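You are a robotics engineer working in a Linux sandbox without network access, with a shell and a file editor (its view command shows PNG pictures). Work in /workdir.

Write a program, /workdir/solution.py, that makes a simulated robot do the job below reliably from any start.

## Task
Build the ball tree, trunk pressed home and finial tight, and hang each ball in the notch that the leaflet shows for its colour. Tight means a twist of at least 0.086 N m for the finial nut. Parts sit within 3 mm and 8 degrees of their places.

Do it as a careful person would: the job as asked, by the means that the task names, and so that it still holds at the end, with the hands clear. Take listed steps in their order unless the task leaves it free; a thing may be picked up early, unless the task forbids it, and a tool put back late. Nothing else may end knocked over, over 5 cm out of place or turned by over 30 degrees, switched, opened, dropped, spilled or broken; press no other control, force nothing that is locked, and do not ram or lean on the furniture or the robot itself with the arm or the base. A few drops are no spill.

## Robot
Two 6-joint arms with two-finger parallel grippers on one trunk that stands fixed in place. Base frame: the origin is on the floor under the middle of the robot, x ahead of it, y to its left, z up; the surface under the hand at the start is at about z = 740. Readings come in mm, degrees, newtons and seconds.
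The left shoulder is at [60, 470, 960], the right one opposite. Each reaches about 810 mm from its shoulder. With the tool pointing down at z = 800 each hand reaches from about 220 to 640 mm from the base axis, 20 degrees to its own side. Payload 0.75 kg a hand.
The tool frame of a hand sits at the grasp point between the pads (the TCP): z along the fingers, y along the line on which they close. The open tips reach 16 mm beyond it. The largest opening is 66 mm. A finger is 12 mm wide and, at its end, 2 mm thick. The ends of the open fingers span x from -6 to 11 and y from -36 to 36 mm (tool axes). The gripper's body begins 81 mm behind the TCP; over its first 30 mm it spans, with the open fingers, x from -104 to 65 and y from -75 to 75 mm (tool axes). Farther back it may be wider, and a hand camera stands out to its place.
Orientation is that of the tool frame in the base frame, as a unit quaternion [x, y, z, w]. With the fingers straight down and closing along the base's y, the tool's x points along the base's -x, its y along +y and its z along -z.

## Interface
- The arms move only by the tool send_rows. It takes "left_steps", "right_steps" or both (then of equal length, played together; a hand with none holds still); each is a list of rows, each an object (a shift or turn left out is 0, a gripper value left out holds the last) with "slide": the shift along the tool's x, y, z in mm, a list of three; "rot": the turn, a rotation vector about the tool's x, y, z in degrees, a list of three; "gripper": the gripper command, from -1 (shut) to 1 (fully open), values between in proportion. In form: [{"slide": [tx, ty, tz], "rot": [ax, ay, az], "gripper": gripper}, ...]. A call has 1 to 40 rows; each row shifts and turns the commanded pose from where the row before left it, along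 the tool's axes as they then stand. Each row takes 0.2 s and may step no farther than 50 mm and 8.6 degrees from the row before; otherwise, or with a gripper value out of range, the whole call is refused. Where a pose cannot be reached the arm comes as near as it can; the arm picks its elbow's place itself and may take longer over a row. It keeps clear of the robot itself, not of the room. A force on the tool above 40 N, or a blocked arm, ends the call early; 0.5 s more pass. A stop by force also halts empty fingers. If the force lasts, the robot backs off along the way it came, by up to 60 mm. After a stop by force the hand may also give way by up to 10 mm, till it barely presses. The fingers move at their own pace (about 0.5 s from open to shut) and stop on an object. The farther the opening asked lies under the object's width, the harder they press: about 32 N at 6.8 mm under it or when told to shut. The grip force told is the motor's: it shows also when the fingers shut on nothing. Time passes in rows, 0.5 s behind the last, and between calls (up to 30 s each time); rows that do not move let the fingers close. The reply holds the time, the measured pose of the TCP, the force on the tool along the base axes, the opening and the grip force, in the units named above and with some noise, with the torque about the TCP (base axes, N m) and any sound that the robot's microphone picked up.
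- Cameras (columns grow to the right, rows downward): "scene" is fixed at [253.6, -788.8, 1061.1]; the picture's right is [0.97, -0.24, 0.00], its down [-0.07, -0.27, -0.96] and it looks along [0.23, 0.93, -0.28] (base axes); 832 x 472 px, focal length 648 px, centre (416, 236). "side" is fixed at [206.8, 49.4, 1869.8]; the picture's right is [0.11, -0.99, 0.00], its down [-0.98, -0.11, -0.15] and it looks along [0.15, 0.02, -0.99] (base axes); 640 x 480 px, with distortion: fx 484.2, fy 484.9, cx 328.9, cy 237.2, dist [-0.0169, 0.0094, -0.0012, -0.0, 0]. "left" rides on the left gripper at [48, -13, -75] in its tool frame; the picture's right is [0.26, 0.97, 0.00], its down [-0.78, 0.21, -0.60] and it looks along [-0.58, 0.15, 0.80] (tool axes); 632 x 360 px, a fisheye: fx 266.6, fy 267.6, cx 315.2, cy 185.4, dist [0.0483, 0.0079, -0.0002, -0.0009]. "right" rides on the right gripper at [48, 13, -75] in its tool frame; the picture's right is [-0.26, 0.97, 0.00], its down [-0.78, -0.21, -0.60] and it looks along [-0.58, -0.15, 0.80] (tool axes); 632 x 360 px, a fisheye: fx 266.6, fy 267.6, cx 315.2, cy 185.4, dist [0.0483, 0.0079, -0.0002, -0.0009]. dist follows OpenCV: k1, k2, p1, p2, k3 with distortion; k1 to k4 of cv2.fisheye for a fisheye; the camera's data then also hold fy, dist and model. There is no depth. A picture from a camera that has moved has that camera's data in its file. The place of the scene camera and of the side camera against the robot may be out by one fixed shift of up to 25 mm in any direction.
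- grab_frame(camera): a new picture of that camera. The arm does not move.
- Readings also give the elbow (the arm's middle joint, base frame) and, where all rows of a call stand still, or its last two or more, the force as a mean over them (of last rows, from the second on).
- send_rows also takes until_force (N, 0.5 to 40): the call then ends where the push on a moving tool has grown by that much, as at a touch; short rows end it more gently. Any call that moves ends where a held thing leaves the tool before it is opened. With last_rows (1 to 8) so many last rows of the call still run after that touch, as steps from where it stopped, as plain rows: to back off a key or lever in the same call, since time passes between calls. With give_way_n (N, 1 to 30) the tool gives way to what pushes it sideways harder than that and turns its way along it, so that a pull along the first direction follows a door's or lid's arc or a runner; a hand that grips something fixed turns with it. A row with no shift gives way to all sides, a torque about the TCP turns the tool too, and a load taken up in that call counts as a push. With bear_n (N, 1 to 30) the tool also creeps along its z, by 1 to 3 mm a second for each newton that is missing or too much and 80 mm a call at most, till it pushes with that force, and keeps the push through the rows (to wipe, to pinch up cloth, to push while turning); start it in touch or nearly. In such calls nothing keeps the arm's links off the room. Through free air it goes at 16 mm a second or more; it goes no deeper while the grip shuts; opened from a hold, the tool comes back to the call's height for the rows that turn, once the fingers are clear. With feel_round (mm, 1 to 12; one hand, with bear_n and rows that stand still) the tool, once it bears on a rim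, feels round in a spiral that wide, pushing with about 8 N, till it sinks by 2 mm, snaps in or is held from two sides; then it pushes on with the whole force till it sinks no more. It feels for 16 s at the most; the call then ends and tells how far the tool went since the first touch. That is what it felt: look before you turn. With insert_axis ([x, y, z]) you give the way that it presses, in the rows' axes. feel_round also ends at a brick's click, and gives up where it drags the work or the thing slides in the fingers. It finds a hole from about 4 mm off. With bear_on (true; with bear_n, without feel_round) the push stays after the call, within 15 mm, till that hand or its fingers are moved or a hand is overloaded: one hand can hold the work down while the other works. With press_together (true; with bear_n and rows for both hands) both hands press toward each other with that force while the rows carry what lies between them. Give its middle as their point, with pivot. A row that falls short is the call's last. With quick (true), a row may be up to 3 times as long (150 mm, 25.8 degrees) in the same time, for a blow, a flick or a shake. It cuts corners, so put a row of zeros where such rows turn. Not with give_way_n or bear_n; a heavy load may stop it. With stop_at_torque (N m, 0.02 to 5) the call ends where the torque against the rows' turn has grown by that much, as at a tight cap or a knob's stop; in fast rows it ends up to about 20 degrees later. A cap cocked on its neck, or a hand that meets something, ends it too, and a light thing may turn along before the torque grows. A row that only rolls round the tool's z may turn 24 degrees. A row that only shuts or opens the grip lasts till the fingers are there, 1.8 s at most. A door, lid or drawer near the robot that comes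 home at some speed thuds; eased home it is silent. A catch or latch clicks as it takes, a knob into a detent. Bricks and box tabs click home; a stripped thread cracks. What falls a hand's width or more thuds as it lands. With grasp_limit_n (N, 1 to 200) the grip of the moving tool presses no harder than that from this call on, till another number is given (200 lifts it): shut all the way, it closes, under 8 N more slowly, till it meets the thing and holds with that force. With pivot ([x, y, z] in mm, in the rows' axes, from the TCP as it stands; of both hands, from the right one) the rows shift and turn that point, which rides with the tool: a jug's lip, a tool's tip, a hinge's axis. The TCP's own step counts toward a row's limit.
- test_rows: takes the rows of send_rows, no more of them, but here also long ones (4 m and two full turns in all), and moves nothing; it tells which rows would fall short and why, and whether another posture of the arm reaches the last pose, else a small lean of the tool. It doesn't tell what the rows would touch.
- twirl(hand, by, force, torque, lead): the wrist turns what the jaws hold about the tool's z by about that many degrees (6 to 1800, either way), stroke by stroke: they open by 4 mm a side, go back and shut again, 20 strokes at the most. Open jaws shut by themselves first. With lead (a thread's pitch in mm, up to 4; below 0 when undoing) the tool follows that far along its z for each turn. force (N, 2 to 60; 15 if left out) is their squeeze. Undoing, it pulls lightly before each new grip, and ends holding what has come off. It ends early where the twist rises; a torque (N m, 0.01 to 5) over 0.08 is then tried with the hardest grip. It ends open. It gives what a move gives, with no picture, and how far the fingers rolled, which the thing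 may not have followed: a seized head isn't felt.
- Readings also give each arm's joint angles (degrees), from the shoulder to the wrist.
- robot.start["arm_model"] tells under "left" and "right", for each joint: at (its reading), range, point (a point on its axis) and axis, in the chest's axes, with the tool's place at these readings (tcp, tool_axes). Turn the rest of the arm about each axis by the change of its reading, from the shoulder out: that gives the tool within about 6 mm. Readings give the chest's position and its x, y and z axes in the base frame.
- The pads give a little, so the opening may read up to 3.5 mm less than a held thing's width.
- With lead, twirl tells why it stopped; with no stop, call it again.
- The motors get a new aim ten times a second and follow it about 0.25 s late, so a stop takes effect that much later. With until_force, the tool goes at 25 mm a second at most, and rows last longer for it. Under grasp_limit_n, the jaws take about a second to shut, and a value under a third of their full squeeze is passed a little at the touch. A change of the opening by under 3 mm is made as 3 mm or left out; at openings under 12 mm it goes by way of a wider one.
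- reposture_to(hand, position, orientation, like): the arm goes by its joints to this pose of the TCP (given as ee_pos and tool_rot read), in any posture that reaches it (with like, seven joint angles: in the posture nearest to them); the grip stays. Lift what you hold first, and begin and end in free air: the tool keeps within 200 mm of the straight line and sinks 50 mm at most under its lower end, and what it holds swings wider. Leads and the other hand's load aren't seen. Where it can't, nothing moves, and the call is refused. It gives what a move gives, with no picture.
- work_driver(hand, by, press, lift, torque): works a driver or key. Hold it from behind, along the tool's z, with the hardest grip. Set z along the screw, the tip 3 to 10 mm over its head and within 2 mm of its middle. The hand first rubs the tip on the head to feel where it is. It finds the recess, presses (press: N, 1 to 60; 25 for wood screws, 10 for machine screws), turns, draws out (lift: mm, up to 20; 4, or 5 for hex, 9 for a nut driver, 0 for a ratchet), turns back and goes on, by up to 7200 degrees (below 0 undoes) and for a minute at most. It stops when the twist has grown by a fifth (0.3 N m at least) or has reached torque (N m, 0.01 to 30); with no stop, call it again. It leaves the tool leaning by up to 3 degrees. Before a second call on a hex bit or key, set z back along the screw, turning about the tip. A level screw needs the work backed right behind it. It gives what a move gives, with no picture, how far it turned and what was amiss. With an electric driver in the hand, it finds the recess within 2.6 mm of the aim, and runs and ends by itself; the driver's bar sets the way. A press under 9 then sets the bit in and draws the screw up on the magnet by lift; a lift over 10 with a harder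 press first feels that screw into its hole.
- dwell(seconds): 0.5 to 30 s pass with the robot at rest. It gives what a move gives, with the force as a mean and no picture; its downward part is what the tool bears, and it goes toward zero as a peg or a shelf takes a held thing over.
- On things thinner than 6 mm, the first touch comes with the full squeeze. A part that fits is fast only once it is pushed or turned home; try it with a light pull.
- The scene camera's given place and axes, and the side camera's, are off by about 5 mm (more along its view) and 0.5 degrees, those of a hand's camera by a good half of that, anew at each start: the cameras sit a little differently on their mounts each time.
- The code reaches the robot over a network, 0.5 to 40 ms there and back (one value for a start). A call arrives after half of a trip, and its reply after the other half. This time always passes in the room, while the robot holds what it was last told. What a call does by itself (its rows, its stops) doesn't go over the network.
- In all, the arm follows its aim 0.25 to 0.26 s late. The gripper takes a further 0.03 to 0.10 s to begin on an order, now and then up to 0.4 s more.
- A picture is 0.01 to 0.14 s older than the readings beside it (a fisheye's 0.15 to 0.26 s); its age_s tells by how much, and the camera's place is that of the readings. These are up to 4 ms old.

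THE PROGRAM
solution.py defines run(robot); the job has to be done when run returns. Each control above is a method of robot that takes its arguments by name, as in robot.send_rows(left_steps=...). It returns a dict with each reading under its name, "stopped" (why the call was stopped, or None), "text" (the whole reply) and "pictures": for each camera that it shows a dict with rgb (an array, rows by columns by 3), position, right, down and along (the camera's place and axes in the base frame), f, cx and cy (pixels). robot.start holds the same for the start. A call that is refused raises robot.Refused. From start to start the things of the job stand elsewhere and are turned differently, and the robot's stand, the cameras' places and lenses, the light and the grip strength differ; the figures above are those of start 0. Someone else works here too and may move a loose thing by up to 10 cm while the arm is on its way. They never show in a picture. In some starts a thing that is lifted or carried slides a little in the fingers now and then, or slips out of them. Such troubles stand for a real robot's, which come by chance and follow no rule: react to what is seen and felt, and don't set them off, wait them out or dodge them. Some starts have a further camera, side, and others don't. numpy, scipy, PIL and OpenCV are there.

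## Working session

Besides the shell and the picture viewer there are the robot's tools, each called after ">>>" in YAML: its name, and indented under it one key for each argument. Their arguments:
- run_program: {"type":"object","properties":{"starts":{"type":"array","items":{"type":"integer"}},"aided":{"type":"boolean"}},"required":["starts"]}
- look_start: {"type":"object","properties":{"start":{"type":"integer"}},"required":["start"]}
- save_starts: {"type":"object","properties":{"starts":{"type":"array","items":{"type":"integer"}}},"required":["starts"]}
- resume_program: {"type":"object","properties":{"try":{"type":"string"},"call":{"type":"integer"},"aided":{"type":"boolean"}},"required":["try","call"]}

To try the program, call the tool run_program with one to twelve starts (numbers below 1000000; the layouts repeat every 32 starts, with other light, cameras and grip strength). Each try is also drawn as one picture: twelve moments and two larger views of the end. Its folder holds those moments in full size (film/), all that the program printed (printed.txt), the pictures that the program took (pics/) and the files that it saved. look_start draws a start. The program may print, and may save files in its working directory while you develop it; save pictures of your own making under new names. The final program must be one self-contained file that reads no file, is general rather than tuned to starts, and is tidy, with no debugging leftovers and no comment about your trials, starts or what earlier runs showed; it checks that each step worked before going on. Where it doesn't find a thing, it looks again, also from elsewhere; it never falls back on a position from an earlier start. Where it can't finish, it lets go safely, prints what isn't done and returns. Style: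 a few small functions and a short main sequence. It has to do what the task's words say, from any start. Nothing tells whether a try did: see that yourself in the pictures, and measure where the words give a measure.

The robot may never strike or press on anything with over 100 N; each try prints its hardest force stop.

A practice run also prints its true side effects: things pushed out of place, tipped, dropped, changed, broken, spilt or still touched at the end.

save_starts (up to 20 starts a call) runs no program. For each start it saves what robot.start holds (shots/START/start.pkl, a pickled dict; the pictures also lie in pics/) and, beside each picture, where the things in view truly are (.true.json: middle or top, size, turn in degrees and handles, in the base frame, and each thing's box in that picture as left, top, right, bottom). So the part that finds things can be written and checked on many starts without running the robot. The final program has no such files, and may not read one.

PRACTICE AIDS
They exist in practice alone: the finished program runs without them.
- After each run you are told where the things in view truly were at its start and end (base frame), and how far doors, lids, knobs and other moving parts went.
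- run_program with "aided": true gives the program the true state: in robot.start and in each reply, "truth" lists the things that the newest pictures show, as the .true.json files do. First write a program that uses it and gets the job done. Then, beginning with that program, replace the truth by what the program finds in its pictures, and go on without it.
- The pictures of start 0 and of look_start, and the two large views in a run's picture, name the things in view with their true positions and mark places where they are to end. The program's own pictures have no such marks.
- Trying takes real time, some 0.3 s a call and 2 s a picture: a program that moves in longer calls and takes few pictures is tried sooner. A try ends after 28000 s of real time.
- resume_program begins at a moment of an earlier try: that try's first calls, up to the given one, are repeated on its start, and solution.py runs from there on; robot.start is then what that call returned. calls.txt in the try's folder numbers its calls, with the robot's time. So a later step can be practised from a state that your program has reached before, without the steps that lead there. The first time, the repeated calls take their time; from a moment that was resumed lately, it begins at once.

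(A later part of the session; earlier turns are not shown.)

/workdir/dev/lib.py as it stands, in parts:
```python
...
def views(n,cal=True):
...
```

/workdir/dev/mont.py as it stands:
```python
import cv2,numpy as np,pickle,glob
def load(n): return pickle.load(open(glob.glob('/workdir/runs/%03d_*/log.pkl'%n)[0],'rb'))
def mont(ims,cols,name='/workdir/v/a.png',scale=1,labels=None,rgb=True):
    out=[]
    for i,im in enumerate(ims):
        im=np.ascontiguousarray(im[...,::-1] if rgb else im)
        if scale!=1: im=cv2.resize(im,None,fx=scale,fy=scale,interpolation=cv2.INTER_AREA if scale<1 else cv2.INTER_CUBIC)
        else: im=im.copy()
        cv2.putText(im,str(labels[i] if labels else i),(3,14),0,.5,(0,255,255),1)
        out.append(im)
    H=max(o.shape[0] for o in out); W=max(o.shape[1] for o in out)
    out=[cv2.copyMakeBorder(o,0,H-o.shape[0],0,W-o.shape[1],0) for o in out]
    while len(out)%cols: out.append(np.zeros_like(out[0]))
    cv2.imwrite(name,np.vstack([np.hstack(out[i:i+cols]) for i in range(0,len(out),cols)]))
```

```bash
cd /workdir; cat src/30_outlines.py src/32_fit.py src/35_things.py
```

```text
# ---------------------------------------------------------------- outlines of the parts
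# An outline is an array with a row for each point: place, tangent, outward direction and kind of edge.

WOOD, HOLE, BRASS, ANY = range(4)
BASE_HIGH, BOARD_HIGH, BLOCK_HIGH, HUB_HIGH, BEAD_HIGH = 28, 20, 26, 14, 32
TENON, COLLAR, SHANK_TOP, STUD_TOP = 20, 96, 186, 199
BALL, RING, RING_BORE, RING_UP, TAIL = 21, 15, 13.3, 40, 29
BOARD_HOLES = np.array([[x, y, 0] for x in (-102, -34, 34, 102) for y in (-36, 36)])
NUT_PROFILE = [(12, 0), (13.5, 3), (13.5, 13), (12.3, 21), (7.5, 29), (.5, 35)]


def outline(points, tangent, outward, kind):
    shape = points.shape
    return np.c_[points, np.broadcast_to(tangent, shape), np.broadcast_to(outward, shape), np.full(shape[0], kind)]


def moved(rows, pose):
    return np.c_[placed(pose, rows[:, :3]), rows[:, 3:6] @ pose[:3, :3].T, rows[:, 6:9] @ pose[:3, :3].T, rows[:, 9]]


def segment(a, b, outward, kind, step):
    n = max(2, int(norm(b - a) / step))
    return outline(a + np.outer(np.arange(1, n + 1) / (n + 1), b - a), unit(b - a), outward, kind)


def circle(centre, radius, kind, n):
    out = spokes(n)
    return outline(centre + out * radius, np.cross(Z, out), -out if kind == HOLE else out, kind)


def square_hole(z, half):
    return np.concatenate([segment(Z * z + half * (a - b), Z * z + half * (a + b), -a, HOLE, 1.2)
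                           for a, b in ((X, Y), (Y, X), (-X, Y), (-Y, X))])


def box(low, high, eye, step):
    corners = np.array([low, high], float)
    seen = np.array([eye < corners[0], eye > corners[1]])
    rows = [np.zeros((0, 10))]
    for k, u, v in itertools.product(range(3), (0, 1), (0, 1)):
        i, j = (k + 1) % 3, (k + 2) % 3
        if seen[u, i] != seen[v, j]:
            ends, out = corners.copy(), np.zeros(3)
            ends[:, i], ends[:, j], out[i], out[j] = corners[u, i], corners[v, j], 2 * u - 1, 2 * v - 1
            rows.append(segment(*ends, out, WOOD, step))
    return np.concatenate(rows)


def lathe(profile, eye, kind=WOOD, n=48, step=2):
    """The silhouette of a convex turned shape; its profile lists (radius, height) from the bottom up."""
    rz = np.array([(0, profile[0][1]), *profile, (0, profile[-1][1])], float)
    normal = unit(np.diff(rz, axis=0)[:, ::-1] * [1, -1])
    out, rows = spokes(n), []
    seen = normal[:, :1] * (out @ eye - rz[:-1, :1]) + normal[:, 1:] * (eye[2] - rz[:-1, 1:]) > 0
    for i in range(1, len(rz) - 1):
        rim, mean = out[seen[i - 1] != seen[i]], normal[i - 1] + normal[i]
        rows.append(outline(rim * rz[i, 0] + Z * rz[i, 1], np.cross(Z, rim), rim * mean[0] + Z * mean[1], kind))
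        c = (rz[i, 0] - normal[i, 1] * (eye[2] - rz[i, 1]) / (normal[i, 0] + 1e-9)) / (norm(eye[:2]) + 1e-9)
        for sign in (-1, 1) if abs(c) < 1 and i < len(rz) - 2 else ():
            e = axis(about(Z, heading(eye) + sign * np.degrees(np.arccos(c))), 0)
            ends = np.outer(rz[i:i + 2, 0], e) + np.outer(rz[i:i + 2, 1], Z)
            rows.append(segment(*ends, e * normal[i, 0] + Z * normal[i, 1], kind, step))
    return np.concatenate(rows)


def sphere(centre, radius, eye, n=48):
    axes, k = frame(eye - centre, [.3, .9, .1]), min(radius / norm(eye - centre), .99)
    out, sight = placed(axes, spokes(n)), axis(axes, 2)
    return outline(centre + radius * (out * np.sqrt(1 - k * k) + sight * k), np.cross(sight, out), out, ANY)


def behind_sphere(points, centre, radius, eye):
    way = unit(points - eye)
    along = way @ (centre - eye)
    return (norm(eye + way * along[:, None] - centre) < radius) & (along < norm(points - eye))


def base_outline(eye):
    """Origin: the mouth of the socket."""
    return np.concatenate([lathe([(70, -24), (70, -3), (67, 0)], eye, n=96), square_hole(0, 7.2)])


def board_outline(eye):
    """Origin: the middle of the top."""
    return np.concatenate([box([-135, -66, -BOARD_HIGH], [135, 66, 0], eye, 6)]
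                          + [circle(hole, 10.8, HOLE, 16) for hole in BOARD_HOLES])


def block_outline(eye):
    """Origin: the middle of the top."""
    return box([-45, -45, -BLOCK_HIGH], [45, 45, 0], eye, 3)


def trunk_outline(eye):
    """Origin: the shoulder above the tenon."""
    return np.concatenate([lathe([(12, 0), (12, COLLAR)], eye, n=24, step=3),
                           box([-5, -5, COLLAR], [5, 5, SHANK_TOP - 1.5], eye, 2.5),
                           lathe([(3, SHANK_TOP), (3, STUD_TOP)], eye, ANY, n=12)])


def arm_outline(eye):
    """Origin: the middle of the hub. The bar runs along x."""
    rows = [box([-13, -13, -7], [13, 13, 7], eye, 1.5), square_hole(7 * np.sign(eye[2]), 5.5)]
    for sign, (a, b) in itertools.product((-1, 1), ((20, 62), (78, 114), (130, 140))):
        piece = box([min(sign * a, sign * b), -3, -7], [max(sign * a, sign * b), 3, 5], eye, 4)
        rows.append(piece[(abs(piece[:, 3]) > .5) | (abs(piece[:, 0]) > 139)])
    return np.concatenate(rows)


def bead_outline(eye):
    """Origin: the middle."""
    ball, top = sphere(0 * Z, 20.3, eye), BEAD_HIGH / 2 * np.sign(eye[2])
    face = [circle(Z * top, 12.5, WOOD, 32), square_hole(top, 5.5)] if abs(eye[2]) > 25 else []
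    return np.concatenate([ball[abs(ball[:, 2]) < BEAD_HIGH / 2]] + face)


def nut_outline(eye):
    """Origin: the middle. The tip points along z."""
    return lathe([(r, z - 14) for r, z in NUT_PROFILE], eye)


def ring_outline(eye):
    """Origin: the middle of the ring, whose axis is x. The ball lies along -z."""
    out = np.roll(spokes(32), 1, axis=1)
    out = out[out[:, 2] > -.9]
    tangent, rows = np.cross(X, out), []
    across = unit(np.cross(tangent, out * RING - eye))
    for way in (across, -across):
        radius = np.where((way * out).sum(1) > 0, RING, RING_BORE)
        rows.append(outline(out * radius[:, None] + X * 2.2 * np.sign(way[:, :1]), tangent, way, BRASS))
    rows = np.concatenate(rows)
    return rows[~behind_sphere(rows[:, :3], -Z * RING_UP, BALL + 1, eye)]


def ball_outline(eye):
    return np.concatenate([ring_outline(eye), sphere(-Z * RING_UP, BALL, eye)])


def fingertips_outline(_):
    """Origin: the TCP of the open hand."""
    rows = []
    for side in (-1, 1):
        a, b, c, d = np.array([[-1.55, 33, 17.4], [8.9, 33, 17.4], [-12.1, 35.7, -14.6], [15, 48.1, -14.6]]) * [1, side, 1]
        rows += [segment(a, c, Y * side + .3 * X, HOLE, 2.4), segment(b, d, -Y * side - X, HOLE, 2.6),
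                 segment(a, b, -Z, HOLE, 1.3)]
    return np.concatenate(rows)


# ---------------------------------------------------------------- fitting outlines to pictures

def find_edges(view, rows, reach):
    """Seeks an edge across each outline point: normals, pixels found, their weights, and what is in sight."""
    points, kind = rows[:, :3], rows[:, 9:]
    uv = view.project(points)
    side = np.cross(rows[:, 3:6], points - view.eye)
    side = unit(side * np.sign((side * rows[:, 6:9]).sum(1))[:, None])
    tangent = unit(view.project(points + .2 * rows[:, 3:6]) - uv)
    normal = tangent[:, ::-1] * [1, -1]
    normal *= np.sign(((view.project(points + .2 * side) - uv) * normal).sum(1))[:, None]
    steps = np.arange(-reach - 1.5, reach + 1.6, .5)
    line = uv[:, None] + normal[:, None] * steps[:, None]
    profile = sum(sample(view.channels, line + tangent[:, None] * k) for k in (-1, 0, 1)) / 3
    light, red, green = np.moveaxis(profile[:, :-4] - profile[:, 4:], 2, 0) / (profile[..., 0].mean(1)[:, None] + 15)
    size = np.sqrt(light ** 2 + red ** 2 + 2 * green ** 2)
    edge = np.select([kind == WOOD, kind == HOLE, kind == BRASS],
                     [np.maximum(red, 0) + .15 * size, light, .7 * red + green], size).clip(0)
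    steps, hidden = steps[2:-2], sample(view.hidden, line[:, 2:-2], 1) > .1
    peak = np.pad((edge[:, 1:-1] >= edge[:, :-2]) & (edge[:, 1:-1] > edge[:, 2:]), ((0, 0), (1, 1)))
    merit = (peak & ~hidden) * (np.minimum(edge, .35) + .1 * edge) * (1 - .5 * (steps / (reach + .5)) ** 2)
    i, k = merit.argmax(1).clip(1, len(steps) - 2), np.arange(len(uv))
    a, b, c = edge[k, i - 1], edge[k, i], edge[k, i + 1]
    offset = steps[i] + .5 * np.clip(.5 * (a - c) / (a - 2 * b + c - 1e-9), -.5, .5)
    seen = ~hidden[:, len(steps) // 2]
    return normal, uv + normal * offset[:, None], np.clip((b - .04) / .16, 0, 1) * (merit[k, i] > 0) * seen, seen


class Fit:
    """The pose near a guess at which an outline meets the edges in some views, and a score from 0 to 1.

    The spread tells how far the guess may be out: mm along, then degrees about the base's axes.
    """

    def __init__(self, views, shape, guess, spread, reaches=(8, 5, 3, 2, 2)):
        prior, change = np.diag(1 / np.array(spread, float) ** 2), np.zeros(6)
        self.pose = guess
        for reach in reaches:
            slope, error, weight, seen = map(np.concatenate, zip(*[self.measure(v, shape, reach) for v in views]))
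            step = np.zeros(6)
            for scale in (reach / 2, reach / 3, reach / 4, reach / 4):
                trust = weight / (1 + ((error - slope @ step) / scale) ** 2) ** 2 / max(.5, scale) ** 2
                step = np.linalg.solve(slope.T @ (slope * trust[:, None]) + prior,
                                       slope.T @ (trust * error) - prior @ change)
            change += step
            self.pose = put_at(turn(change[3:]) @ guess, at(guess) + change[:3])
        self.good = weight * (abs(error - slope @ step) < 1 + .3 * (len(views) > 1))
        self.seen = seen.mean()
        self.score = self.good.sum() / max(seen.sum(), .25 * len(seen))

    def measure(self, view, shape, reach):
        own = shape(placed(inverse(self.pose), view.eye))
        rows = moved(own, self.pose)
        normal, found, weight, seen = find_edges(view, rows, reach)
        self.edges = own[:, :3], normal, found
        uv = view.project(rows[:, :3])
        slope = np.stack([((view.project(rows[:, :3] + .1 * e) - uv) * normal).sum(1) / .1 for e in (X, Y, Z)], 1)
        slope = np.c_[slope, np.radians(np.cross(rows[:, :3] - at(self.pose), slope))]
        return slope, ((found - uv) * normal).sum(1), weight, seen


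# ---------------------------------------------------------------- the things

def brick(low, high, step=6):
    ticks = [np.linspace(a, b, int((b - a) / step) + 2) for a, b in zip(low, high)]
    return np.stack(np.meshgrid(*ticks), -1).reshape(-1, 3)


def turned(profile, step=5):
    """Points on a turned shape whose profile lists (radius, height)."""
    rz = np.concatenate([np.linspace(a, b, int(norm(np.subtract(b, a)) / step) + 2)
                         for a, b in zip(profile, profile[1:])])
    return np.unique(np.concatenate([spokes(int(r * 6.3 / step) + 1) * r + Z * z for r, z in rz]), axis=0)


def globe(radius):
    return turned(spokes(24)[:13, 1::-1] * radius)


def grips(point, closings, depth, width, forward_of=1.5):
    """Tool poses in a thing's frame that pinch it at a point, so deep in the fingers, and its width there."""
    closings = np.array(closings, float)
    across = frame(closings, np.where(abs(closings[:, 2:]) < .9, Z, X)) @ about(X, 90)
    poses = product(shift(point), across, about(Y, np.arange(0, 360, 7.5)), shift([-forward_of, 0, -depth]))
    return poses, width


class Kind:
    """What things of one sort have in common: their outline, points on their surface, and where they rest."""

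    def __init__(self, name, shape, body, rest, colour="wood"):
        self.name, self.shape, self.body, self.rest, self.colour = name, shape, body, rest, colour


RING_SPOKES = np.roll(spokes(48), 1, axis=1)
BASE = Kind("base", base_outline, turned([(0, 0), (70, 0), (70, -BASE_HIGH)]), BASE_HIGH)
BOARD = Kind("board", board_outline, brick([-135, -66, -BOARD_HIGH], [135, 66, 0], 8), BOARD_HIGH)
BLOCK = Kind("block", block_outline, brick([-45, -45, -BLOCK_HIGH], [45, 45, 0], 8), BLOCK_HIGH)
TRUNK = Kind("trunk", trunk_outline, np.r_[brick([-7, -7, -TENON], [7, 7, 0]), turned([(12, 0), (12, COLLAR), (6, COLLAR)]),
                                           brick([-5, -5, COLLAR], [5, 5, SHANK_TOP]),
                                           turned([(3, SHANK_TOP), (3, STUD_TOP)])], BLOCK_HIGH)
ARM = Kind("arm", arm_outline, np.r_[brick([-140, -3, -7], [140, 3, 5], 7), brick([-13, -13, -7], [13, 13, 7])], 7)
BEAD = Kind("bead", bead_outline, globe(20.3).clip([-21, -21, -16], [21, 21, 16]), 16, "green")
NUT = Kind("finial", nut_outline, turned([(0, 0)] + NUT_PROFILE) - 14 * Z, 14)
BALL_BODY = np.r_[globe(BALL) - Z * RING_UP, RING_SPOKES[::2] * RING + 2 * X, RING_SPOKES[1::2] * RING - 2 * X,
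                  [-Z * (RING_UP + TAIL), -Z * (RING_UP + TAIL - 4)]]
BALLS = {colour: Kind(colour + " ball", ball_outline, BALL_BODY, RING_UP + TAIL, colour)
         for colour in ("red", "blue", "cream", "yellow")}


class Thing:
    """A thing with its pose. It moves with its holder, which is another thing or a hand."""

    def __init__(self, kind, pose):
        self.kind, self.holder, self.local = kind, None, pose

    @property
    def pose(self):
        return self.local if self.holder is None else self.holder.pose @ self.local

    @pose.setter
    def pose(self, pose):
        self.local = pose if self.holder is None else inverse(self.holder.pose) @ pose

    def give_to(self, holder):
        pose, self.holder = self.pose, holder
        self.pose = pose

    @property
    def points(self):
        return placed(self.pose, self.kind.body)


class Room:
    """Tells how far points are from the table, the robot's trunk and two sets of obstacles."""

    PLATFORM = np.array([185, 900])
    DOUBT = 5

    def __init__(self, rough=(), exact=()):
        self.sets = [(cKDTree(np.concatenate(points)), doubt)
                     for points, doubt in ((rough, self.DOUBT), (exact, 0)) if len(points)]

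    def distance(self, points):
        beyond = points[..., ::2] - self.PLATFORM
        found = [points[..., 2] - TABLE, norm(beyond.clip(0))]
        found += [tree.query(points, distance_upper_bound=90)[0] - doubt for tree, doubt in self.sets]
        return np.min(found, 0)
```

```bash
cd /workdir; cat src/40_hand.py dev/lib.py; cat solution.py
```

```text
# ---------------------------------------------------------------- moving a hand

LENS_AXES = np.array([[-.2551, .9669, -.0004], [-.7754, -.2048, -.5973], [-.5776, -.1521, .802]]).T
FRICTION = np.array([.3, .62, .42, .1, .1, .25])
OPEN = 66.0
# Spheres (x, y, z, radius) that stand for a finger, counted from its inner face, and for the gripper's body.
FINGER = np.array([(x, r + z * (z < 0) / -9, z, r) for z, r, xs in (
    (15, 1.5, (0, 7.5)), (9, 2.5, (-1, 7.5)), (1, 4, (-2, 3, 8)), (-9, 6.5, (-3, 8)), (-21, 9, (-6, 9)),
    (-34, 11, (-10, 2, 15)), (-47, 11, (-14, 2, 20)), (-60, 12, (-8, 12))) for x in xs])
BODY = np.array([(x, y, -83, 17) for x in (-11, 11) for y in range(-63, 64, 18)]
                + [(32, 11, -78, 15), (50, 11, -76, 21), (-12, -8, -112, 32), (-12, 8, -112, 32), (-55, 0, -118, 27)]
                + [(x, y, -112, 25) for x in (-85, -108) for y in (-11, 11)] + [(0, 0, -155, 44), (0, 0, -200, 44)])


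class Hand:
    """An arm with its gripper and camera. Poses are true ones: the errors of the readings are taken out."""

    def __init__(self, robot, side):
        self.robot, self.side = robot, side
        self.mirror = np.array([1, -1 if side == "left" else 1, 1])
        self.lens = shift(self.mirror * [48.65, 12.47, -74.24]) @ frame(
            self.mirror * LENS_AXES[:, 2], self.mirror * LENS_AXES[:, 0] * self.mirror[1])
        self.errors = np.zeros(15)
        self.sag = np.zeros(6)
        self.load = None
        self.read(robot.start)
        self.command = self.reading

    @property
    def shoulder(self):
        return SHOULDER[self.side] + self.errors[6:9]

    @property
    def pose(self):
        return self.true_pose(self.q)

    def true_pose(self, q):
        return shift(self.shoulder) @ forward(q + self.errors[:6])

    def true_lens(self):
        return put_at(turn(self.errors[12:]) @ self.lens, at(self.lens) + self.errors[9:12])

    def joints(self, poses):
        return backward(shift(-self.shoulder) @ poses) - self.errors[:6]

    def slack(self, poses):
        """By how many degrees the joints stay within their limits."""
        q = self.joints(poses)
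        return np.minimum(q - JOINT_LOW, JOINT_HIGH - q).min(-1)

    def bearing(self, point):
        return heading(point - self.shoulder)

    def range(self, point):
        return norm((point - self.shoulder) * FLAT)

    def clearance(self, poses, opening, room, load=()):
        """The least gap between the room and the arm, with the points that it carries."""
        finger = FINGER + [0, opening / 2, 0, 0]
        spheres = np.r_[finger, finger * [1, -1, 1, 1], BODY * np.r_[self.mirror, 1],
                        np.c_[np.reshape(load, (-1, 3)), np.full(len(load), 3)]]
        elbow = shift(self.shoulder) @ elbow_pose(self.joints(poses) + self.errors[:6])
        forearm = placed(elbow, np.outer(np.arange(0, FOREARM, 45), Z))
        return np.minimum((room.distance(placed(poses, spheres[:, :3])) - spheres[:, 3]).min(-1),
                          room.distance(forearm).min(-1) - 45)

    def read(self, reply):
        self.reading = shift(reply[self.side + "_ee_pos"] - SHOULDER[self.side])
        self.reading[:3, :3] = Rotation.from_quat(reply[self.side + "_tool_rot"]).as_matrix()
        self.q = backward(self.reading)
        self.width = reply[self.side + "_grip_width"]
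        self.force = np.array(reply[self.side + "_contact_force"])
        self.twist = reply[self.side + "_torque"] @ axis(self.reading, 2)
        self.reply = reply

    def follows(self, q, command):
        """Where friction lets joints at q come to rest under a commanded pose."""
        aim = backward(command) + self.sag
        return np.clip(q, aim - FRICTION, aim + FRICTION)

    def send(self, commands, opening=None, free=True, **options):
        """Sends commanded poses as rows. Moves in free air refine what is known of the sag."""
        poses, expected = [self.command], self.q
        for command in commands:
            poses += list(between(poses[-1], command, 48, 8.3))
            expected = self.follows(expected, command)
        steps = inverse(poses[:-1]) @ poses[1:]
        rows = [{"slide": at(step).tolist(), "rot": turn_vector(step).tolist()} for step in steps]
        if opening is not None:
            rows[0]["gripper"] = float(np.clip(2 * opening / OPEN - 1, -1, 1))
        for i in range(0, len(rows), 40):
            self.read(self.robot.send_rows(**{self.side + "_steps": rows[i:i + 40]}, **options))
            if self.reply["stopped"]:
                self.command = self.reading
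                raise Trouble("the %s hand was %s" % (self.side, self.reply["stopped"]))
        self.command = poses[-1]
        if free:
            self.sag += .6 * np.clip(self.q - expected, -1.5, 1.5)

    def track(self, path, **options):
        """Follows joint readings, each commanded ahead by the friction that will hold it back."""
        q, way, commands = self.q, np.zeros(6), []
        for i, goal in enumerate(path):
            ahead = path[min(i + 2, len(path) - 1)] - q
            way = np.where(abs(ahead) > .12, np.sign(ahead), way)
            commands.append(forward(goal - self.sag + way * FRICTION))
            q = goal
        self.send(commands + commands[-1:], **options)

    def line(self, *poses, step=20, **options):
        """Moves straight through the poses."""
        path = np.concatenate([between(a, b, step) for a, b in zip((self.pose,) + poses, poses)])
        if self.slack(path).min() < -3:
            raise Trouble("the %s hand cannot reach there" % self.side)
        self.track(self.joints(path), **options)

    def trim(self, goal, point=0 * Z, within=.7):
        """Brings a point of the tool to the goal by shifts alone, which are finer than turns."""
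        for _ in range(4):
            if norm(placed(self.pose, point) - goal) < within:
                return
            command = self.command
            for _ in range(30):
                miss = goal - placed(self.true_pose(self.follows(self.q, command)), point)
                command = shift(.6 * miss) @ command
            self.send([*between(self.command, command, 3), command])

    def raised(self, q, height):
        """Joint readings like these that have the TCP at least about this high."""
        pose = self.true_pose(q)
        wrist = placed(pose, -Z * WRIST) - self.shoulder + Z * max(height - at(pose)[2], 0)
        reach = min(norm(wrist * FLAT), np.sqrt(max(590 ** 2 - wrist[2] ** 2, 1)))
        arm = self.joints(shift(self.shoulder + unit(wrist * FLAT) * reach + Z * (wrist[2] + WRIST)))[:3]
        pitch = q[4] + (q[1:3] - arm[1:]).sum() * np.cos(np.radians(q[3]))
        return np.clip(np.r_[arm, q[3], pitch, q[5]], JOINT_LOW, JOINT_HIGH)

    def travel(self, goal, room, opening=None):
        """Goes to a pose by the lowest way that is free."""
        end, best = self.joints(goal), (-np.inf, None)
        load = () if self.load is None else placed(self.load.local, self.load.kind.body[::3])
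        for height in (0, 860, 900, 950, 1000, 1050, 1100, 1160, 1230):
            stops = [self.q, self.raised(self.q, height), self.raised(end, height), end]
            path = np.concatenate([np.linspace(a, b, int(max(abs(b - a) / [4, 3, 4, 7, 7, 7])) + 2)
                                   for a, b in zip(stops, stops[1:]) if abs(b - a).max() > .5] + [[end]])
            fine = np.insert(path, range(1, len(path)), (path[1:] + path[:-1]) / 2, 0)
            poses = self.true_pose(fine)
            gaps = self.clearance(poses, max(opening or 0, self.width), room, load)
            wanted = np.minimum(*[gaps[i] - 2 + .1 * norm(at(poses) - at(poses[i])) for i in (0, -1)]).clip(None, 22)
            best = max(best, ((gaps - wanted).min(), path), key=lambda option: option[0])
            if best[0] >= 0:
                break
        if best[0] < -12:
            raise Trouble("the %s hand finds no free way" % self.side)
        self.track(best[1], opening=opening)

    def grip(self, opening, force=200):
        self.send([self.command] * 3, opening, free=False, grasp_limit_n=force)

    def look(self):
        self.read(self.robot.dwell(seconds=.5))
        return View(self.robot.grab_frame(camera=self.side)["pictures"][self.side], self)

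    def facing(self, target, turns, distance):
        """The poses with these orientations from which the camera sees the target between the fingers."""
        sight = unit([-.36, -self.mirror[1] * .12, .92])
        return shift(target) @ turns @ shift(-at(self.lens) - np.multiply.outer(distance, sight))

    def over(self, bearing, radius, height, lean=0):
        return put_at(downward(bearing, lean), self.shoulder * FLAT + placed(about(Z, bearing), [radius, 0, height]))

    def viewpoint(self, target, room, others=()):
        """A free pose near by that shows the target from the side, and not as the other views do."""
        turns = downward(self.bearing(target) + np.arange(0, 360, 20), (0, 15, 30, 45), (0, 60, -60))
        poses = np.concatenate([self.facing(target, turns, distance) for distance in (175, 215, 270)])
        poses = poses[self.slack(poses) > 3]
        sights = placed(poses, at(self.lens)) - target
        cost = (abs(self.joints(poses) - self.q) @ [.3, .3, .3, .1, .1, .1] + .4 * norm(sights)
                + abs(angle(sights, Z) - 38))
        for view in others:
            cost += 2 * np.maximum(45 - angle(sights, view.eye - target), 0)
        for i in np.argsort(cost)[:200]:
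            line = target + np.outer(np.arange(60, 160, 10), unit(sights[i]))
            if self.clearance(poses[i], OPEN, room) > 22 and room.distance(line).min() > 2:
                return poses[i]
        raise Trouble("the %s hand gets no view of it" % self.side)
import glob,pickle,time,sys,os,json
for _f in sorted(glob.glob('/workdir/src/*.py')): exec(compile(open(_f).read(),_f,'exec'))
from mont import mont
np.set_printoptions(suppress=True,precision=1,linewidth=200)
class Logged:
    def __init__(s,robot):
        s._r=robot; s.start=robot.start; s.Refused=robot.Refused; s._f=open('log.pk','wb'); s.n=0; s._w('start',{},robot.start); s.truth=robot.start.get('truth'); s.out=open('out.txt','w'); s.t=0
    def _w(s,name,k,r):
        r=dict(r); r['pictures']={c:dict(p,rgb=cv2.imencode('.png',p['rgb'])[1]) for c,p in r['pictures'].items()}
        pickle.dump((name,k,r),s._f); s._f.flush()
    def note(s,**k): pickle.dump(('note',k,{}),s._f)
    def say(s,*a): print('[%d]'%s.n,*a,file=s.out,flush=True)
    def __getattr__(s,name):
        def call(**k):
            r=getattr(s._r,name)(**k); s.n+=1; s._w(name,k,r); s.truth=r.get('truth') or s.truth; s.t=r.get('time',s.t)
            if r.get('stopped'): s.say('STOP',r['stopped'])
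            return r
        return call
def rundir(n): return glob.glob('/workdir/runs/%03d_*'%n)[0] if isinstance(n,int) else '/workdir/runs/%03d_start%d'%n
def loadlog(n):
    out=[]
    with open(rundir(n)+'/log.pk','rb') as f:
        while True:
            try: n,k,r=pickle.load(f)
            except EOFError: return out
            for p in r.get('pictures',{}).values(): p['rgb']=cv2.imdecode(p['rgb'],1)
            out.append((n,k,r))
class Stub: pass
def views(n,cal=True):
    L=loadlog(n); rb=Stub(); rb.start=L[0][2]; H={h:Hand(rb,h) for h in SHOULDER}; out=[]; tag=''; last=L[0][2]; i=0
    for name,k,r in L[1:]:
        if name=='note':
            if 'cal' in k and cal: H[k['h']].errors=k['cal']
            tag=k.get('tag',tag); continue
        i+=1
        if name=='grab_frame':
            c=k['camera']; pic=r['pictures'][c]; v=View(pic,H[c])
            v.pic=pic; v.tag=tag; v.truth=r.get('truth'); v.last=last; v.n=i; v.cam=c; out.append(v)
        elif 'time' in r: last=r
    for v in out: v.place()
    return out
def overlay(v,items,scale=2,crop=None):
    im=cv2.resize(v.rgb.clip(0,255).astype(np.uint8),None,fx=scale,fy=scale,interpolation=cv2.INTER_CUBIC); U=[]
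    for shape,pose in items:
        uv=v.project(placed(pose,shape(placed(inverse(pose),v.eye))[:,:3])); U.append(uv)
        for u in uv: cv2.circle(im,tuple(np.round(((u+.5)*scale-.5)*8).astype(int).clip(-99999,99999).tolist()),5,(255,0,255),-1,cv2.LINE_AA,3)
    if crop:
        U=np.concatenate(U); lo=np.clip(U.min(0)-crop,0,[600,330]); hi=np.maximum(U.max(0)+crop,lo+20); a=(lo*scale).astype(int); b=(hi*scale).astype(int); im=im[a[1]:b[1],a[0]:b[0]]
    return im
def rect(v,o,a,b,ra,rb,s=8,grid=5):
    A=np.arange(ra[0]*s,ra[1]*s)/s; B=np.arange(rb[1]*s,rb[0]*s,-1)/s
    P=np.array(o,float)+A[None,:,None]*np.array(a)+B[:,None,None]*np.array(b)
    im=cv2.remap(v.pic['rgb'],v.project(P).astype(np.float32),None,cv2.INTER_CUBIC)
    for x in range(int(np.ceil(ra[0]/grid))*grid,ra[1],grid):
        for y in range(int(np.ceil(rb[0]/grid))*grid,rb[1],grid): cv2.circle(im,(int((x-ra[0])*s),int((rb[1]-y)*s)),2 if x%(4*grid)==0 and y%(4*grid)==0 else 1,(255,0,255) if x and y else (0,255,0),-1)
    return im
def brief(T,*names):
    return '; '.join('%s %s y%d t%d'%(t['name'],np.int_(t['centre']),t['yaw'],t['tilt']) for t in T or [] if any(n in t['name'] for n in names))
def show(p): return '%s x%.1f z(%.0f>%.1f)'%(at(p),heading(axis(p,0)),heading(axis(p,2)),angle(axis(p,2),Z))
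TRUTH0=json.load(open('/workdir/truth0.json'))
def true_things(T):
    """things at their true poses (lying balls: the sphere only roughly)"""
    out=[]
    for t in T:
        n=t['name']; c=np.array(t['centre']); R=about(Z,t['yaw'])
        if n=='tree base': out.append(Thing(BASE,shift(c+Z*14)@R))
        if n=='ball board': out.append(Thing(BOARD,shift(c+Z*10)@R@about(Z,90)))
        if n=='tree trunk':
            out.append(Thing(TRUNK,shift(c-Z*90)@R))
            if c[2]<857: out.append(Thing(BLOCK,shift(c-Z*90)@R))
        if n=='notched arm': out.append(Thing(ARM,shift(c)@R))
        if n=='green bead': out.append(Thing(BEAD,shift(c)@R))
        if n=='finial nut': out.append(Thing(NUT,shift(c)@R@about(Y,t['tilt'])@shift(-Z*3.5)))
        if n.endswith(' ball'):
            R=R@(about(X,t['tilt']) if 80<t['tilt']<104 else about(Y,t['tilt'])); out.append(Thing(BALLS[n.split()[0]],shift(c)@R@shift(Z*27)))
    return out
class Replay:
    """answers the first n calls from a log, then hands over to the robot"""
    def __init__(s,log,n,robot=None):
        s.L=[l for l in loadlog(log) if l[0]!='note']; s.start=s.L[0][2]; s.n=n; s.i=0; s.robot=robot; s.Refused=robot.Refused if robot else KeyError; s.warned=False
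    def __getattr__(s,name):
        def call(**k):
            if s.i>=s.n:
                if s.robot is None: raise SystemExit('log ends')
                return getattr(s.robot,name)(**k)
            s.i+=1; n,k0,r=s.L[s.i]
            if n!=name: raise SystemExit('call %d differs: %s, was %s'%(s.i,name,n))
            if repr(k)!=repr(k0) and not s.warned: s.warned=True; print('call %d has other arguments'%s.i)
            return r
        return call
import sys; sys.path.insert(0,'/workdir/dev')
from lib import *
SURVEY={'left':[(b,r,1045,l) for b,r,l in ((35,290,-15),(35,480,-5),(0,480,-5),(0,290,-15),(-35,290,-15),(-35,480,-5),(-65,480,-5))],
        'right':[(b,r,1045,l) for b,r,l in ((0,290,-15),(5,480,-5),(35,480,-5),(40,330,-15),(65,480,-5))]}
def run(robot):
    robot=Logged(robot); say=robot.say; T=true_things(TRUTH0[str(int(os.getcwd().split('start')[-1])%32)] if 'start' in os.getcwd() else robot.start['truth'])
    if 'start' not in os.getcwd():
        key=lambda t:(t['name'],tuple(t['centre'])); have={key(t) for t in robot.start['truth']}
        T=true_things(max(TRUTH0.values(),key=lambda L:len(have&{key(t) for t in L})))
    H={h:Hand(robot,h) for h in SHOULDER}; high=Room([brick([200,-700,955],[800,900,960],15)])
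    def park(x,room): x.travel(x.over(20 if x.side=='left' else -10,260,1090),room)
    for x in H.values(): x.line(shift(Z*25)@x.pose); park(x,high)
    for h,kind in (('left',BASE),('right',BOARD)):
        x=H[h]; robot.note(tag='survey')
        for a in SURVEY[h]: x.travel(x.over(*a),high); x.look()
        c=at([t for t in T if t.kind is kind][0].pose); az=x.bearing(c); robot.note(tag='cal')
        for da,lean,roll in ((0,0,0),(0,25,0),(40,15,0),(60,0,30),(0,20,70),(0,20,-70),(-60,0,-30),(-40,15,0),(0,-12,0)):
            P=x.facing(c,downward(az+da,lean,roll),np.arange(280,480,15.)); P=P[(x.slack(P)>2)&(x.clearance(P,OPEN,high)>22)]
            if len(P): x.travel(P[0],high); x.look()
            else: say('skip',h,da,lean,roll)
        park(x,high)
    room=Room([t.points for t in T]+[brick([770,-480,740],[775,150,1000],15)]); Room.DOUBT=20; room=Room([t.points for t in T]+[brick([790,-480,740],[795,150,1000],15)])
    for h,x in H.items():
        mine=[t for t in T if t.kind not in (BASE,BOARD,BLOCK) and (h=='left')==(H['left'].range(at(t.pose))<max(620,H['right'].range(at(t.pose))))]
        for t in sorted(mine,key=lambda t:x.bearing(at(t.pose))):
            ball='ball' in t.kind.name; c=placed(t.pose,-Z*27) if ball else placed(t.pose,Z*110) if t.kind is TRUNK else at(t.pose); V=[]; robot.note(tag=t.kind.name,c=c)
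            try:
                for i in range(2 if ball or t.kind is NUT else 1): x.travel(x.viewpoint(c,room,V),room); V.append(x.look())
            except Trouble as e: say(t.kind.name,c,e)
        park(x,room)
    say('time',robot.t)
```

View /workdir/start0/pics/000_scene.png

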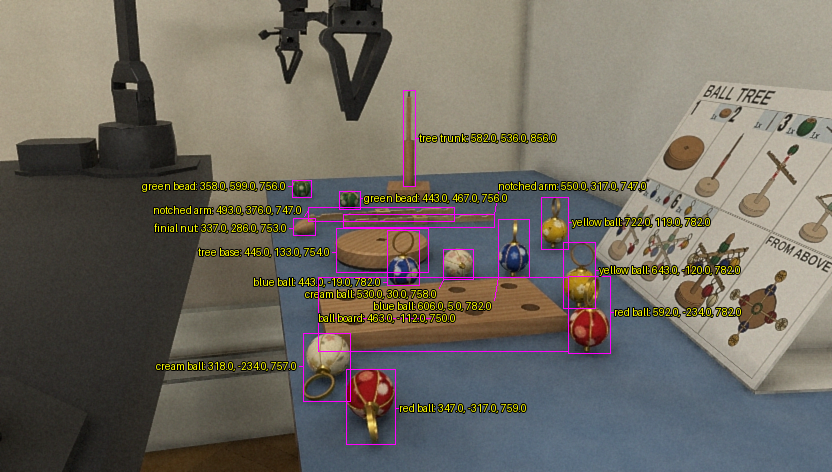

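```bash
cd /workdir; cat dev/mont.py; cat > /tmp/a.py <<'E'
import sys; sys.path.insert(0,'/workdir/dev')
from lib import *
V=views((24,9))
print([(v.cam[0],v.tag) for v in V])
mont([v.pic['rgb'] for v in V if v.tag=='survey'],3)
E
python3 /tmp/a.py; cat runs/024_start9/out.txt
```

```text
import cv2,numpy as np,pickle,glob
def load(n): return pickle.load(open(glob.glob('/workdir/runs/%03d_*/log.pkl'%n)[0],'rb'))
def mont(ims,cols,name='/workdir/v/a.png',scale=1,labels=None,rgb=True):
    out=[]
    for i,im in enumerate(ims):
        im=np.ascontiguousarray(im[...,::-1] if rgb else im)
        if scale!=1: im=cv2.resize(im,None,fx=scale,fy=scale,interpolation=cv2.INTER_AREA if scale<1 else cv2.INTER_CUBIC)
        else: im=im.copy()
        cv2.putText(im,str(labels[i] if labels else i),(3,14),0,.5,(0,255,255),1)
        out.append(im)
    H=max(o.shape[0] for o in out); W=max(o.shape[1] for o in out)
    out=[cv2.copyMakeBorder(o,0,H-o.shape[0],0,W-o.shape[1],0) for o in out]
    while len(out)%cols: out.append(np.zeros_like(out[0]))
    cv2.imwrite(name,np.vstack([np.hstack(out[i:i+cols]) for i in range(0,len(out),cols)]))
[('l', 'survey'), ('l', 'survey'), ('l', 'survey'), ('l', 'survey'), ('l', 'survey'), ('l', 'survey'), ('l', 'survey'), ('l', 'cal'), ('l', 'cal'), ('l', 'cal'), ('l', 'cal'), ('l', 'cal'), ('l', 'cal'), ('l', 'cal'), ('l', 'cal'), ('r', 'survey'), ('r', 'survey'), ('r', 'survey'), ('r', 'survey'), ('r', 'survey'), ('r', 'cal'), ('r', 'cal'), ('r', 'cal'), ('r', 'cal'), ('r', 'cal'), ('r', 'cal'), ('r', 'cal'), ('r', 'cal'), ('r', 'cal'), ('l', 'yellow ball'), ('l', 'yellow ball'), ('l', 'arm'), ('l', 'arm'), ('l', 'bead'), ('l', 'trunk'), ('l', 'bead'), ('l', 'finial'), ('l', 'finial'), ('r', 'yellow ball'), ('r', 'yellow ball'), ('r', 'cream ball'),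 ('r', 'cream ball'), ('r', 'red ball'), ('r', 'red ball'), ('r', 'red ball'), ('r', 'red ball'), ('r', 'blue ball'), ('r', 'blue ball'), ('r', 'blue ball'), ('r', 'blue ball'), ('r', 'cream ball'), ('r', 'cream ball')]
[49] skip left 0 -12 0
[164] time 303.3
```

View /workdir/v/a.png

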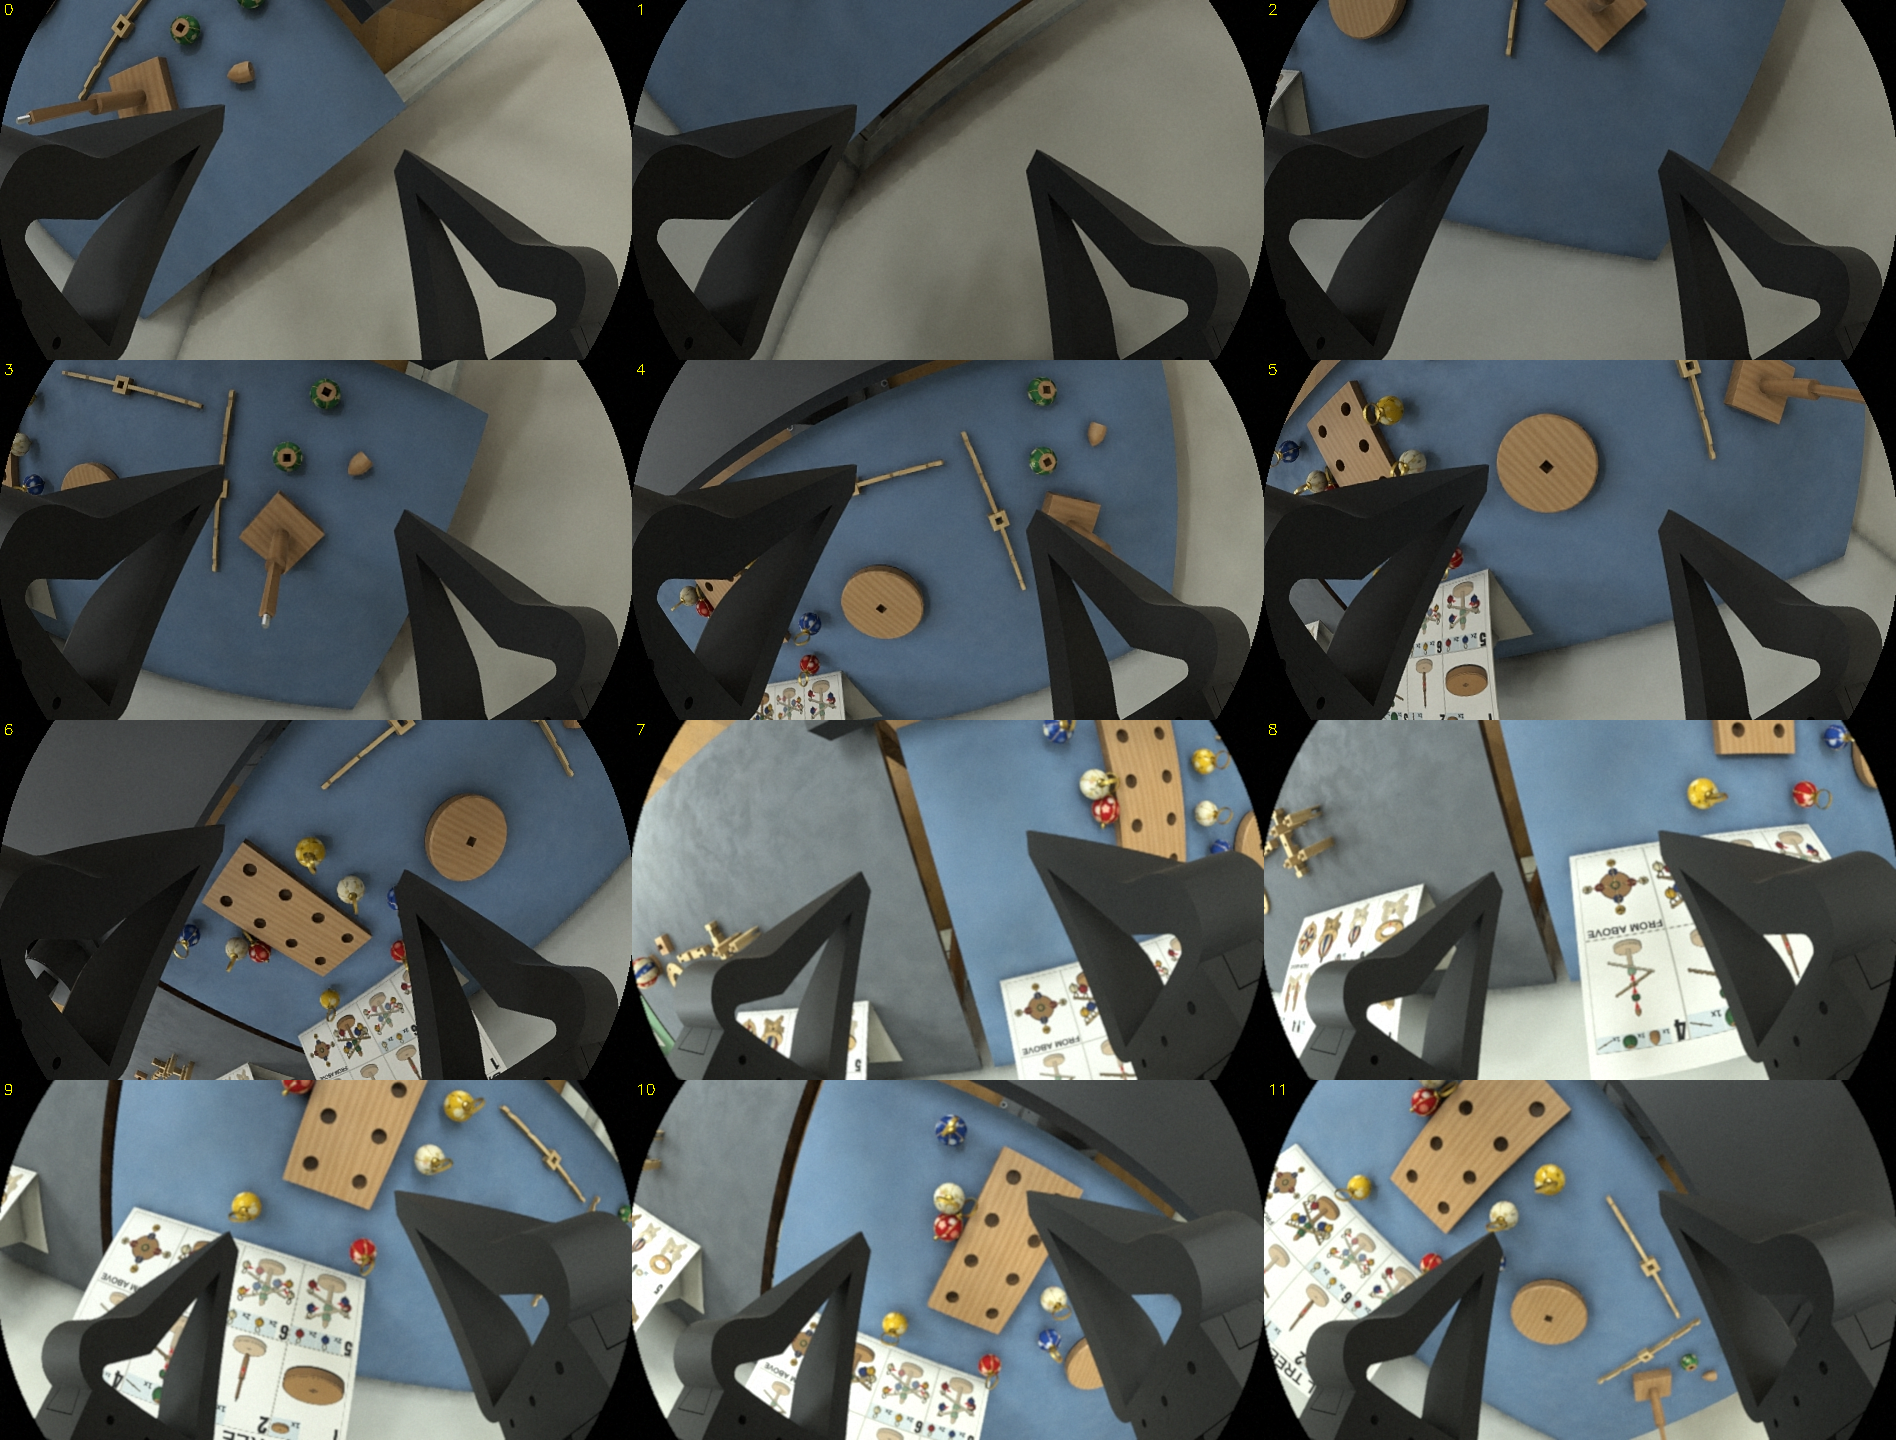

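```bash
cd /workdir; ls old; grep -n "def " old/lib1.py; sed -n '/def bundle/,/^def [a-z_]*(/p' old/lib1.py | head -70; sed -n '/def calib/,/^def [a-z_]*(/p' old/lib1.py | head -50
```

```text
dev
lib1.py
src1
6:    def __init__(s,robot):
8:    def _w(s,name,k,r):
11:    def note(s,**k): pickle.dump(('note',k,{}),s._f)
12:    def say(s,*a): print('[%d]'%s.n,*a,file=s.out,flush=True)
13:    def __getattr__(s,name):
14:        def call(**k):
19:def loadlog(path):
30:def views(n):
44:def overlay(v,items,scale=2,crop=None):
52:def rect(v,o,a,b,ra,rb,s=8,grid=5):
59:def truths(T):
63:def brief(T,*names):
65:def show(pose): return '%s yaw %.1f z %s'%(pose[0],heading(pose[1][:,0]),np.round(np.degrees(np.arcsin(pose[1][:,2].clip(-1,1))),1))
66:def bundle(hand,V,shape,guess):
68:    def put(y):
77:        def res(y):
82:def calib(x,t):
93:    def __init__(s,log,n,robot=None):
96:    def __getattr__(s,name):
97:        def call(**k):
106:def upover(x,p,z=1030):
109:def best(x,poses):
112:def tp(t,shift,dz=0):
114:def resumed(robot,*logs):
121:def resync(x):
def bundle(hand,V,shape,guess):
    sig=np.array([.05,1,1,3,3,3,2,2,3,.3,.3,.3,20,20,1,10]); y=np.zeros(16)
    def put(y):
        x=y*sig; hand.errors=x[:12]
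        for v in V: v.place()
        return guess[0]+x[12:15],turn(Z*x[15])@guess[1]
    for it in range(3):
        pose=put(y); O=[]
        for v in V:
            f=Fit([v],shape,pose,[9,9,5,3,3,3] if it==0 else [3,3,3,1,1,1],(24,16,10,6,3,2) if it==0 else (6,3,2,2))
            if f.score>.6: O.append((v,[e[f.good>.5] for e in f.edges]))
        def res(y):
            pose=put(y); out=[((v.project(placed(pose,P))-u)*n).sum(1)*6/np.sqrt(len(P)) for v,(P,n,u) in O]; res.e=np.array([norm(o)/6 for o in out])
            return np.concatenate(out+[y])
        y=least_squares(res,y).x; res(y)
    return put(y),res.e
def calib(x,t):
def calib(x,t):
    c=np.array(t['centre'])+[0,0,t['size'][2]/2]; az=x.bearing(c); V=[]
    for da,tilt,roll,d in [(0,0,0,200),(0,25,0,240),(35,20,0,200),(70,5,0,170),(0,10,90,200),(0,15,-90,200),(-70,5,0,170),(-35,20,0,200),(0,-10,0,150)]:
        pose=x.facing(c,downward(az+da,tilt,roll),d)
        if x.joints(pose) is None: continue
        x.swing(pose); V.append(x.look())
    left=x.side=='left'
    pose,e=bundle(x,V,base_outline if left else board_outline,(c,turn(Z*(t['yaw']+(0 if left else 90)))))
    x.robot.note(cal=x.errors,h=x.side); x.robot.say('cal',np.round(x.errors,2).tolist(),pose[0]-c,np.round(e,2).tolist()); return pose
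class Replay:
    """answers the first n calls from a log, then hands over to the robot"""
    def __init__(s,log,n,robot=None):
        s.L=[l for l in loadlog(log) if l[0]!='note']; s.start=s.L[0][2]; s.n=n; s.i=0; s.robot=robot; s.Refused=robot.Refused if robot else KeyError; s.hands=[]
        s.cmd={h:tool_reading(s.start,h) for h in SHOULDER}; s.warned=False
    def __getattr__(s,name):
        def call(**k):
            if s.i>=s.n:
                if s.robot is None: raise SystemExit('log ends')
                return getattr(s.robot,name)(**k)
            s.i+=1; n,k0,r=s.L[s.i]
            if n!=name: raise SystemExit('call %d differs: %s, was %s'%(s.i,name,n))
            if repr(k)!=repr(k0) and not s.warned: s.warned=True; print('call %d has other arguments'%s.i)
            return r
        return call
def upover(x,p,z=1030):
```

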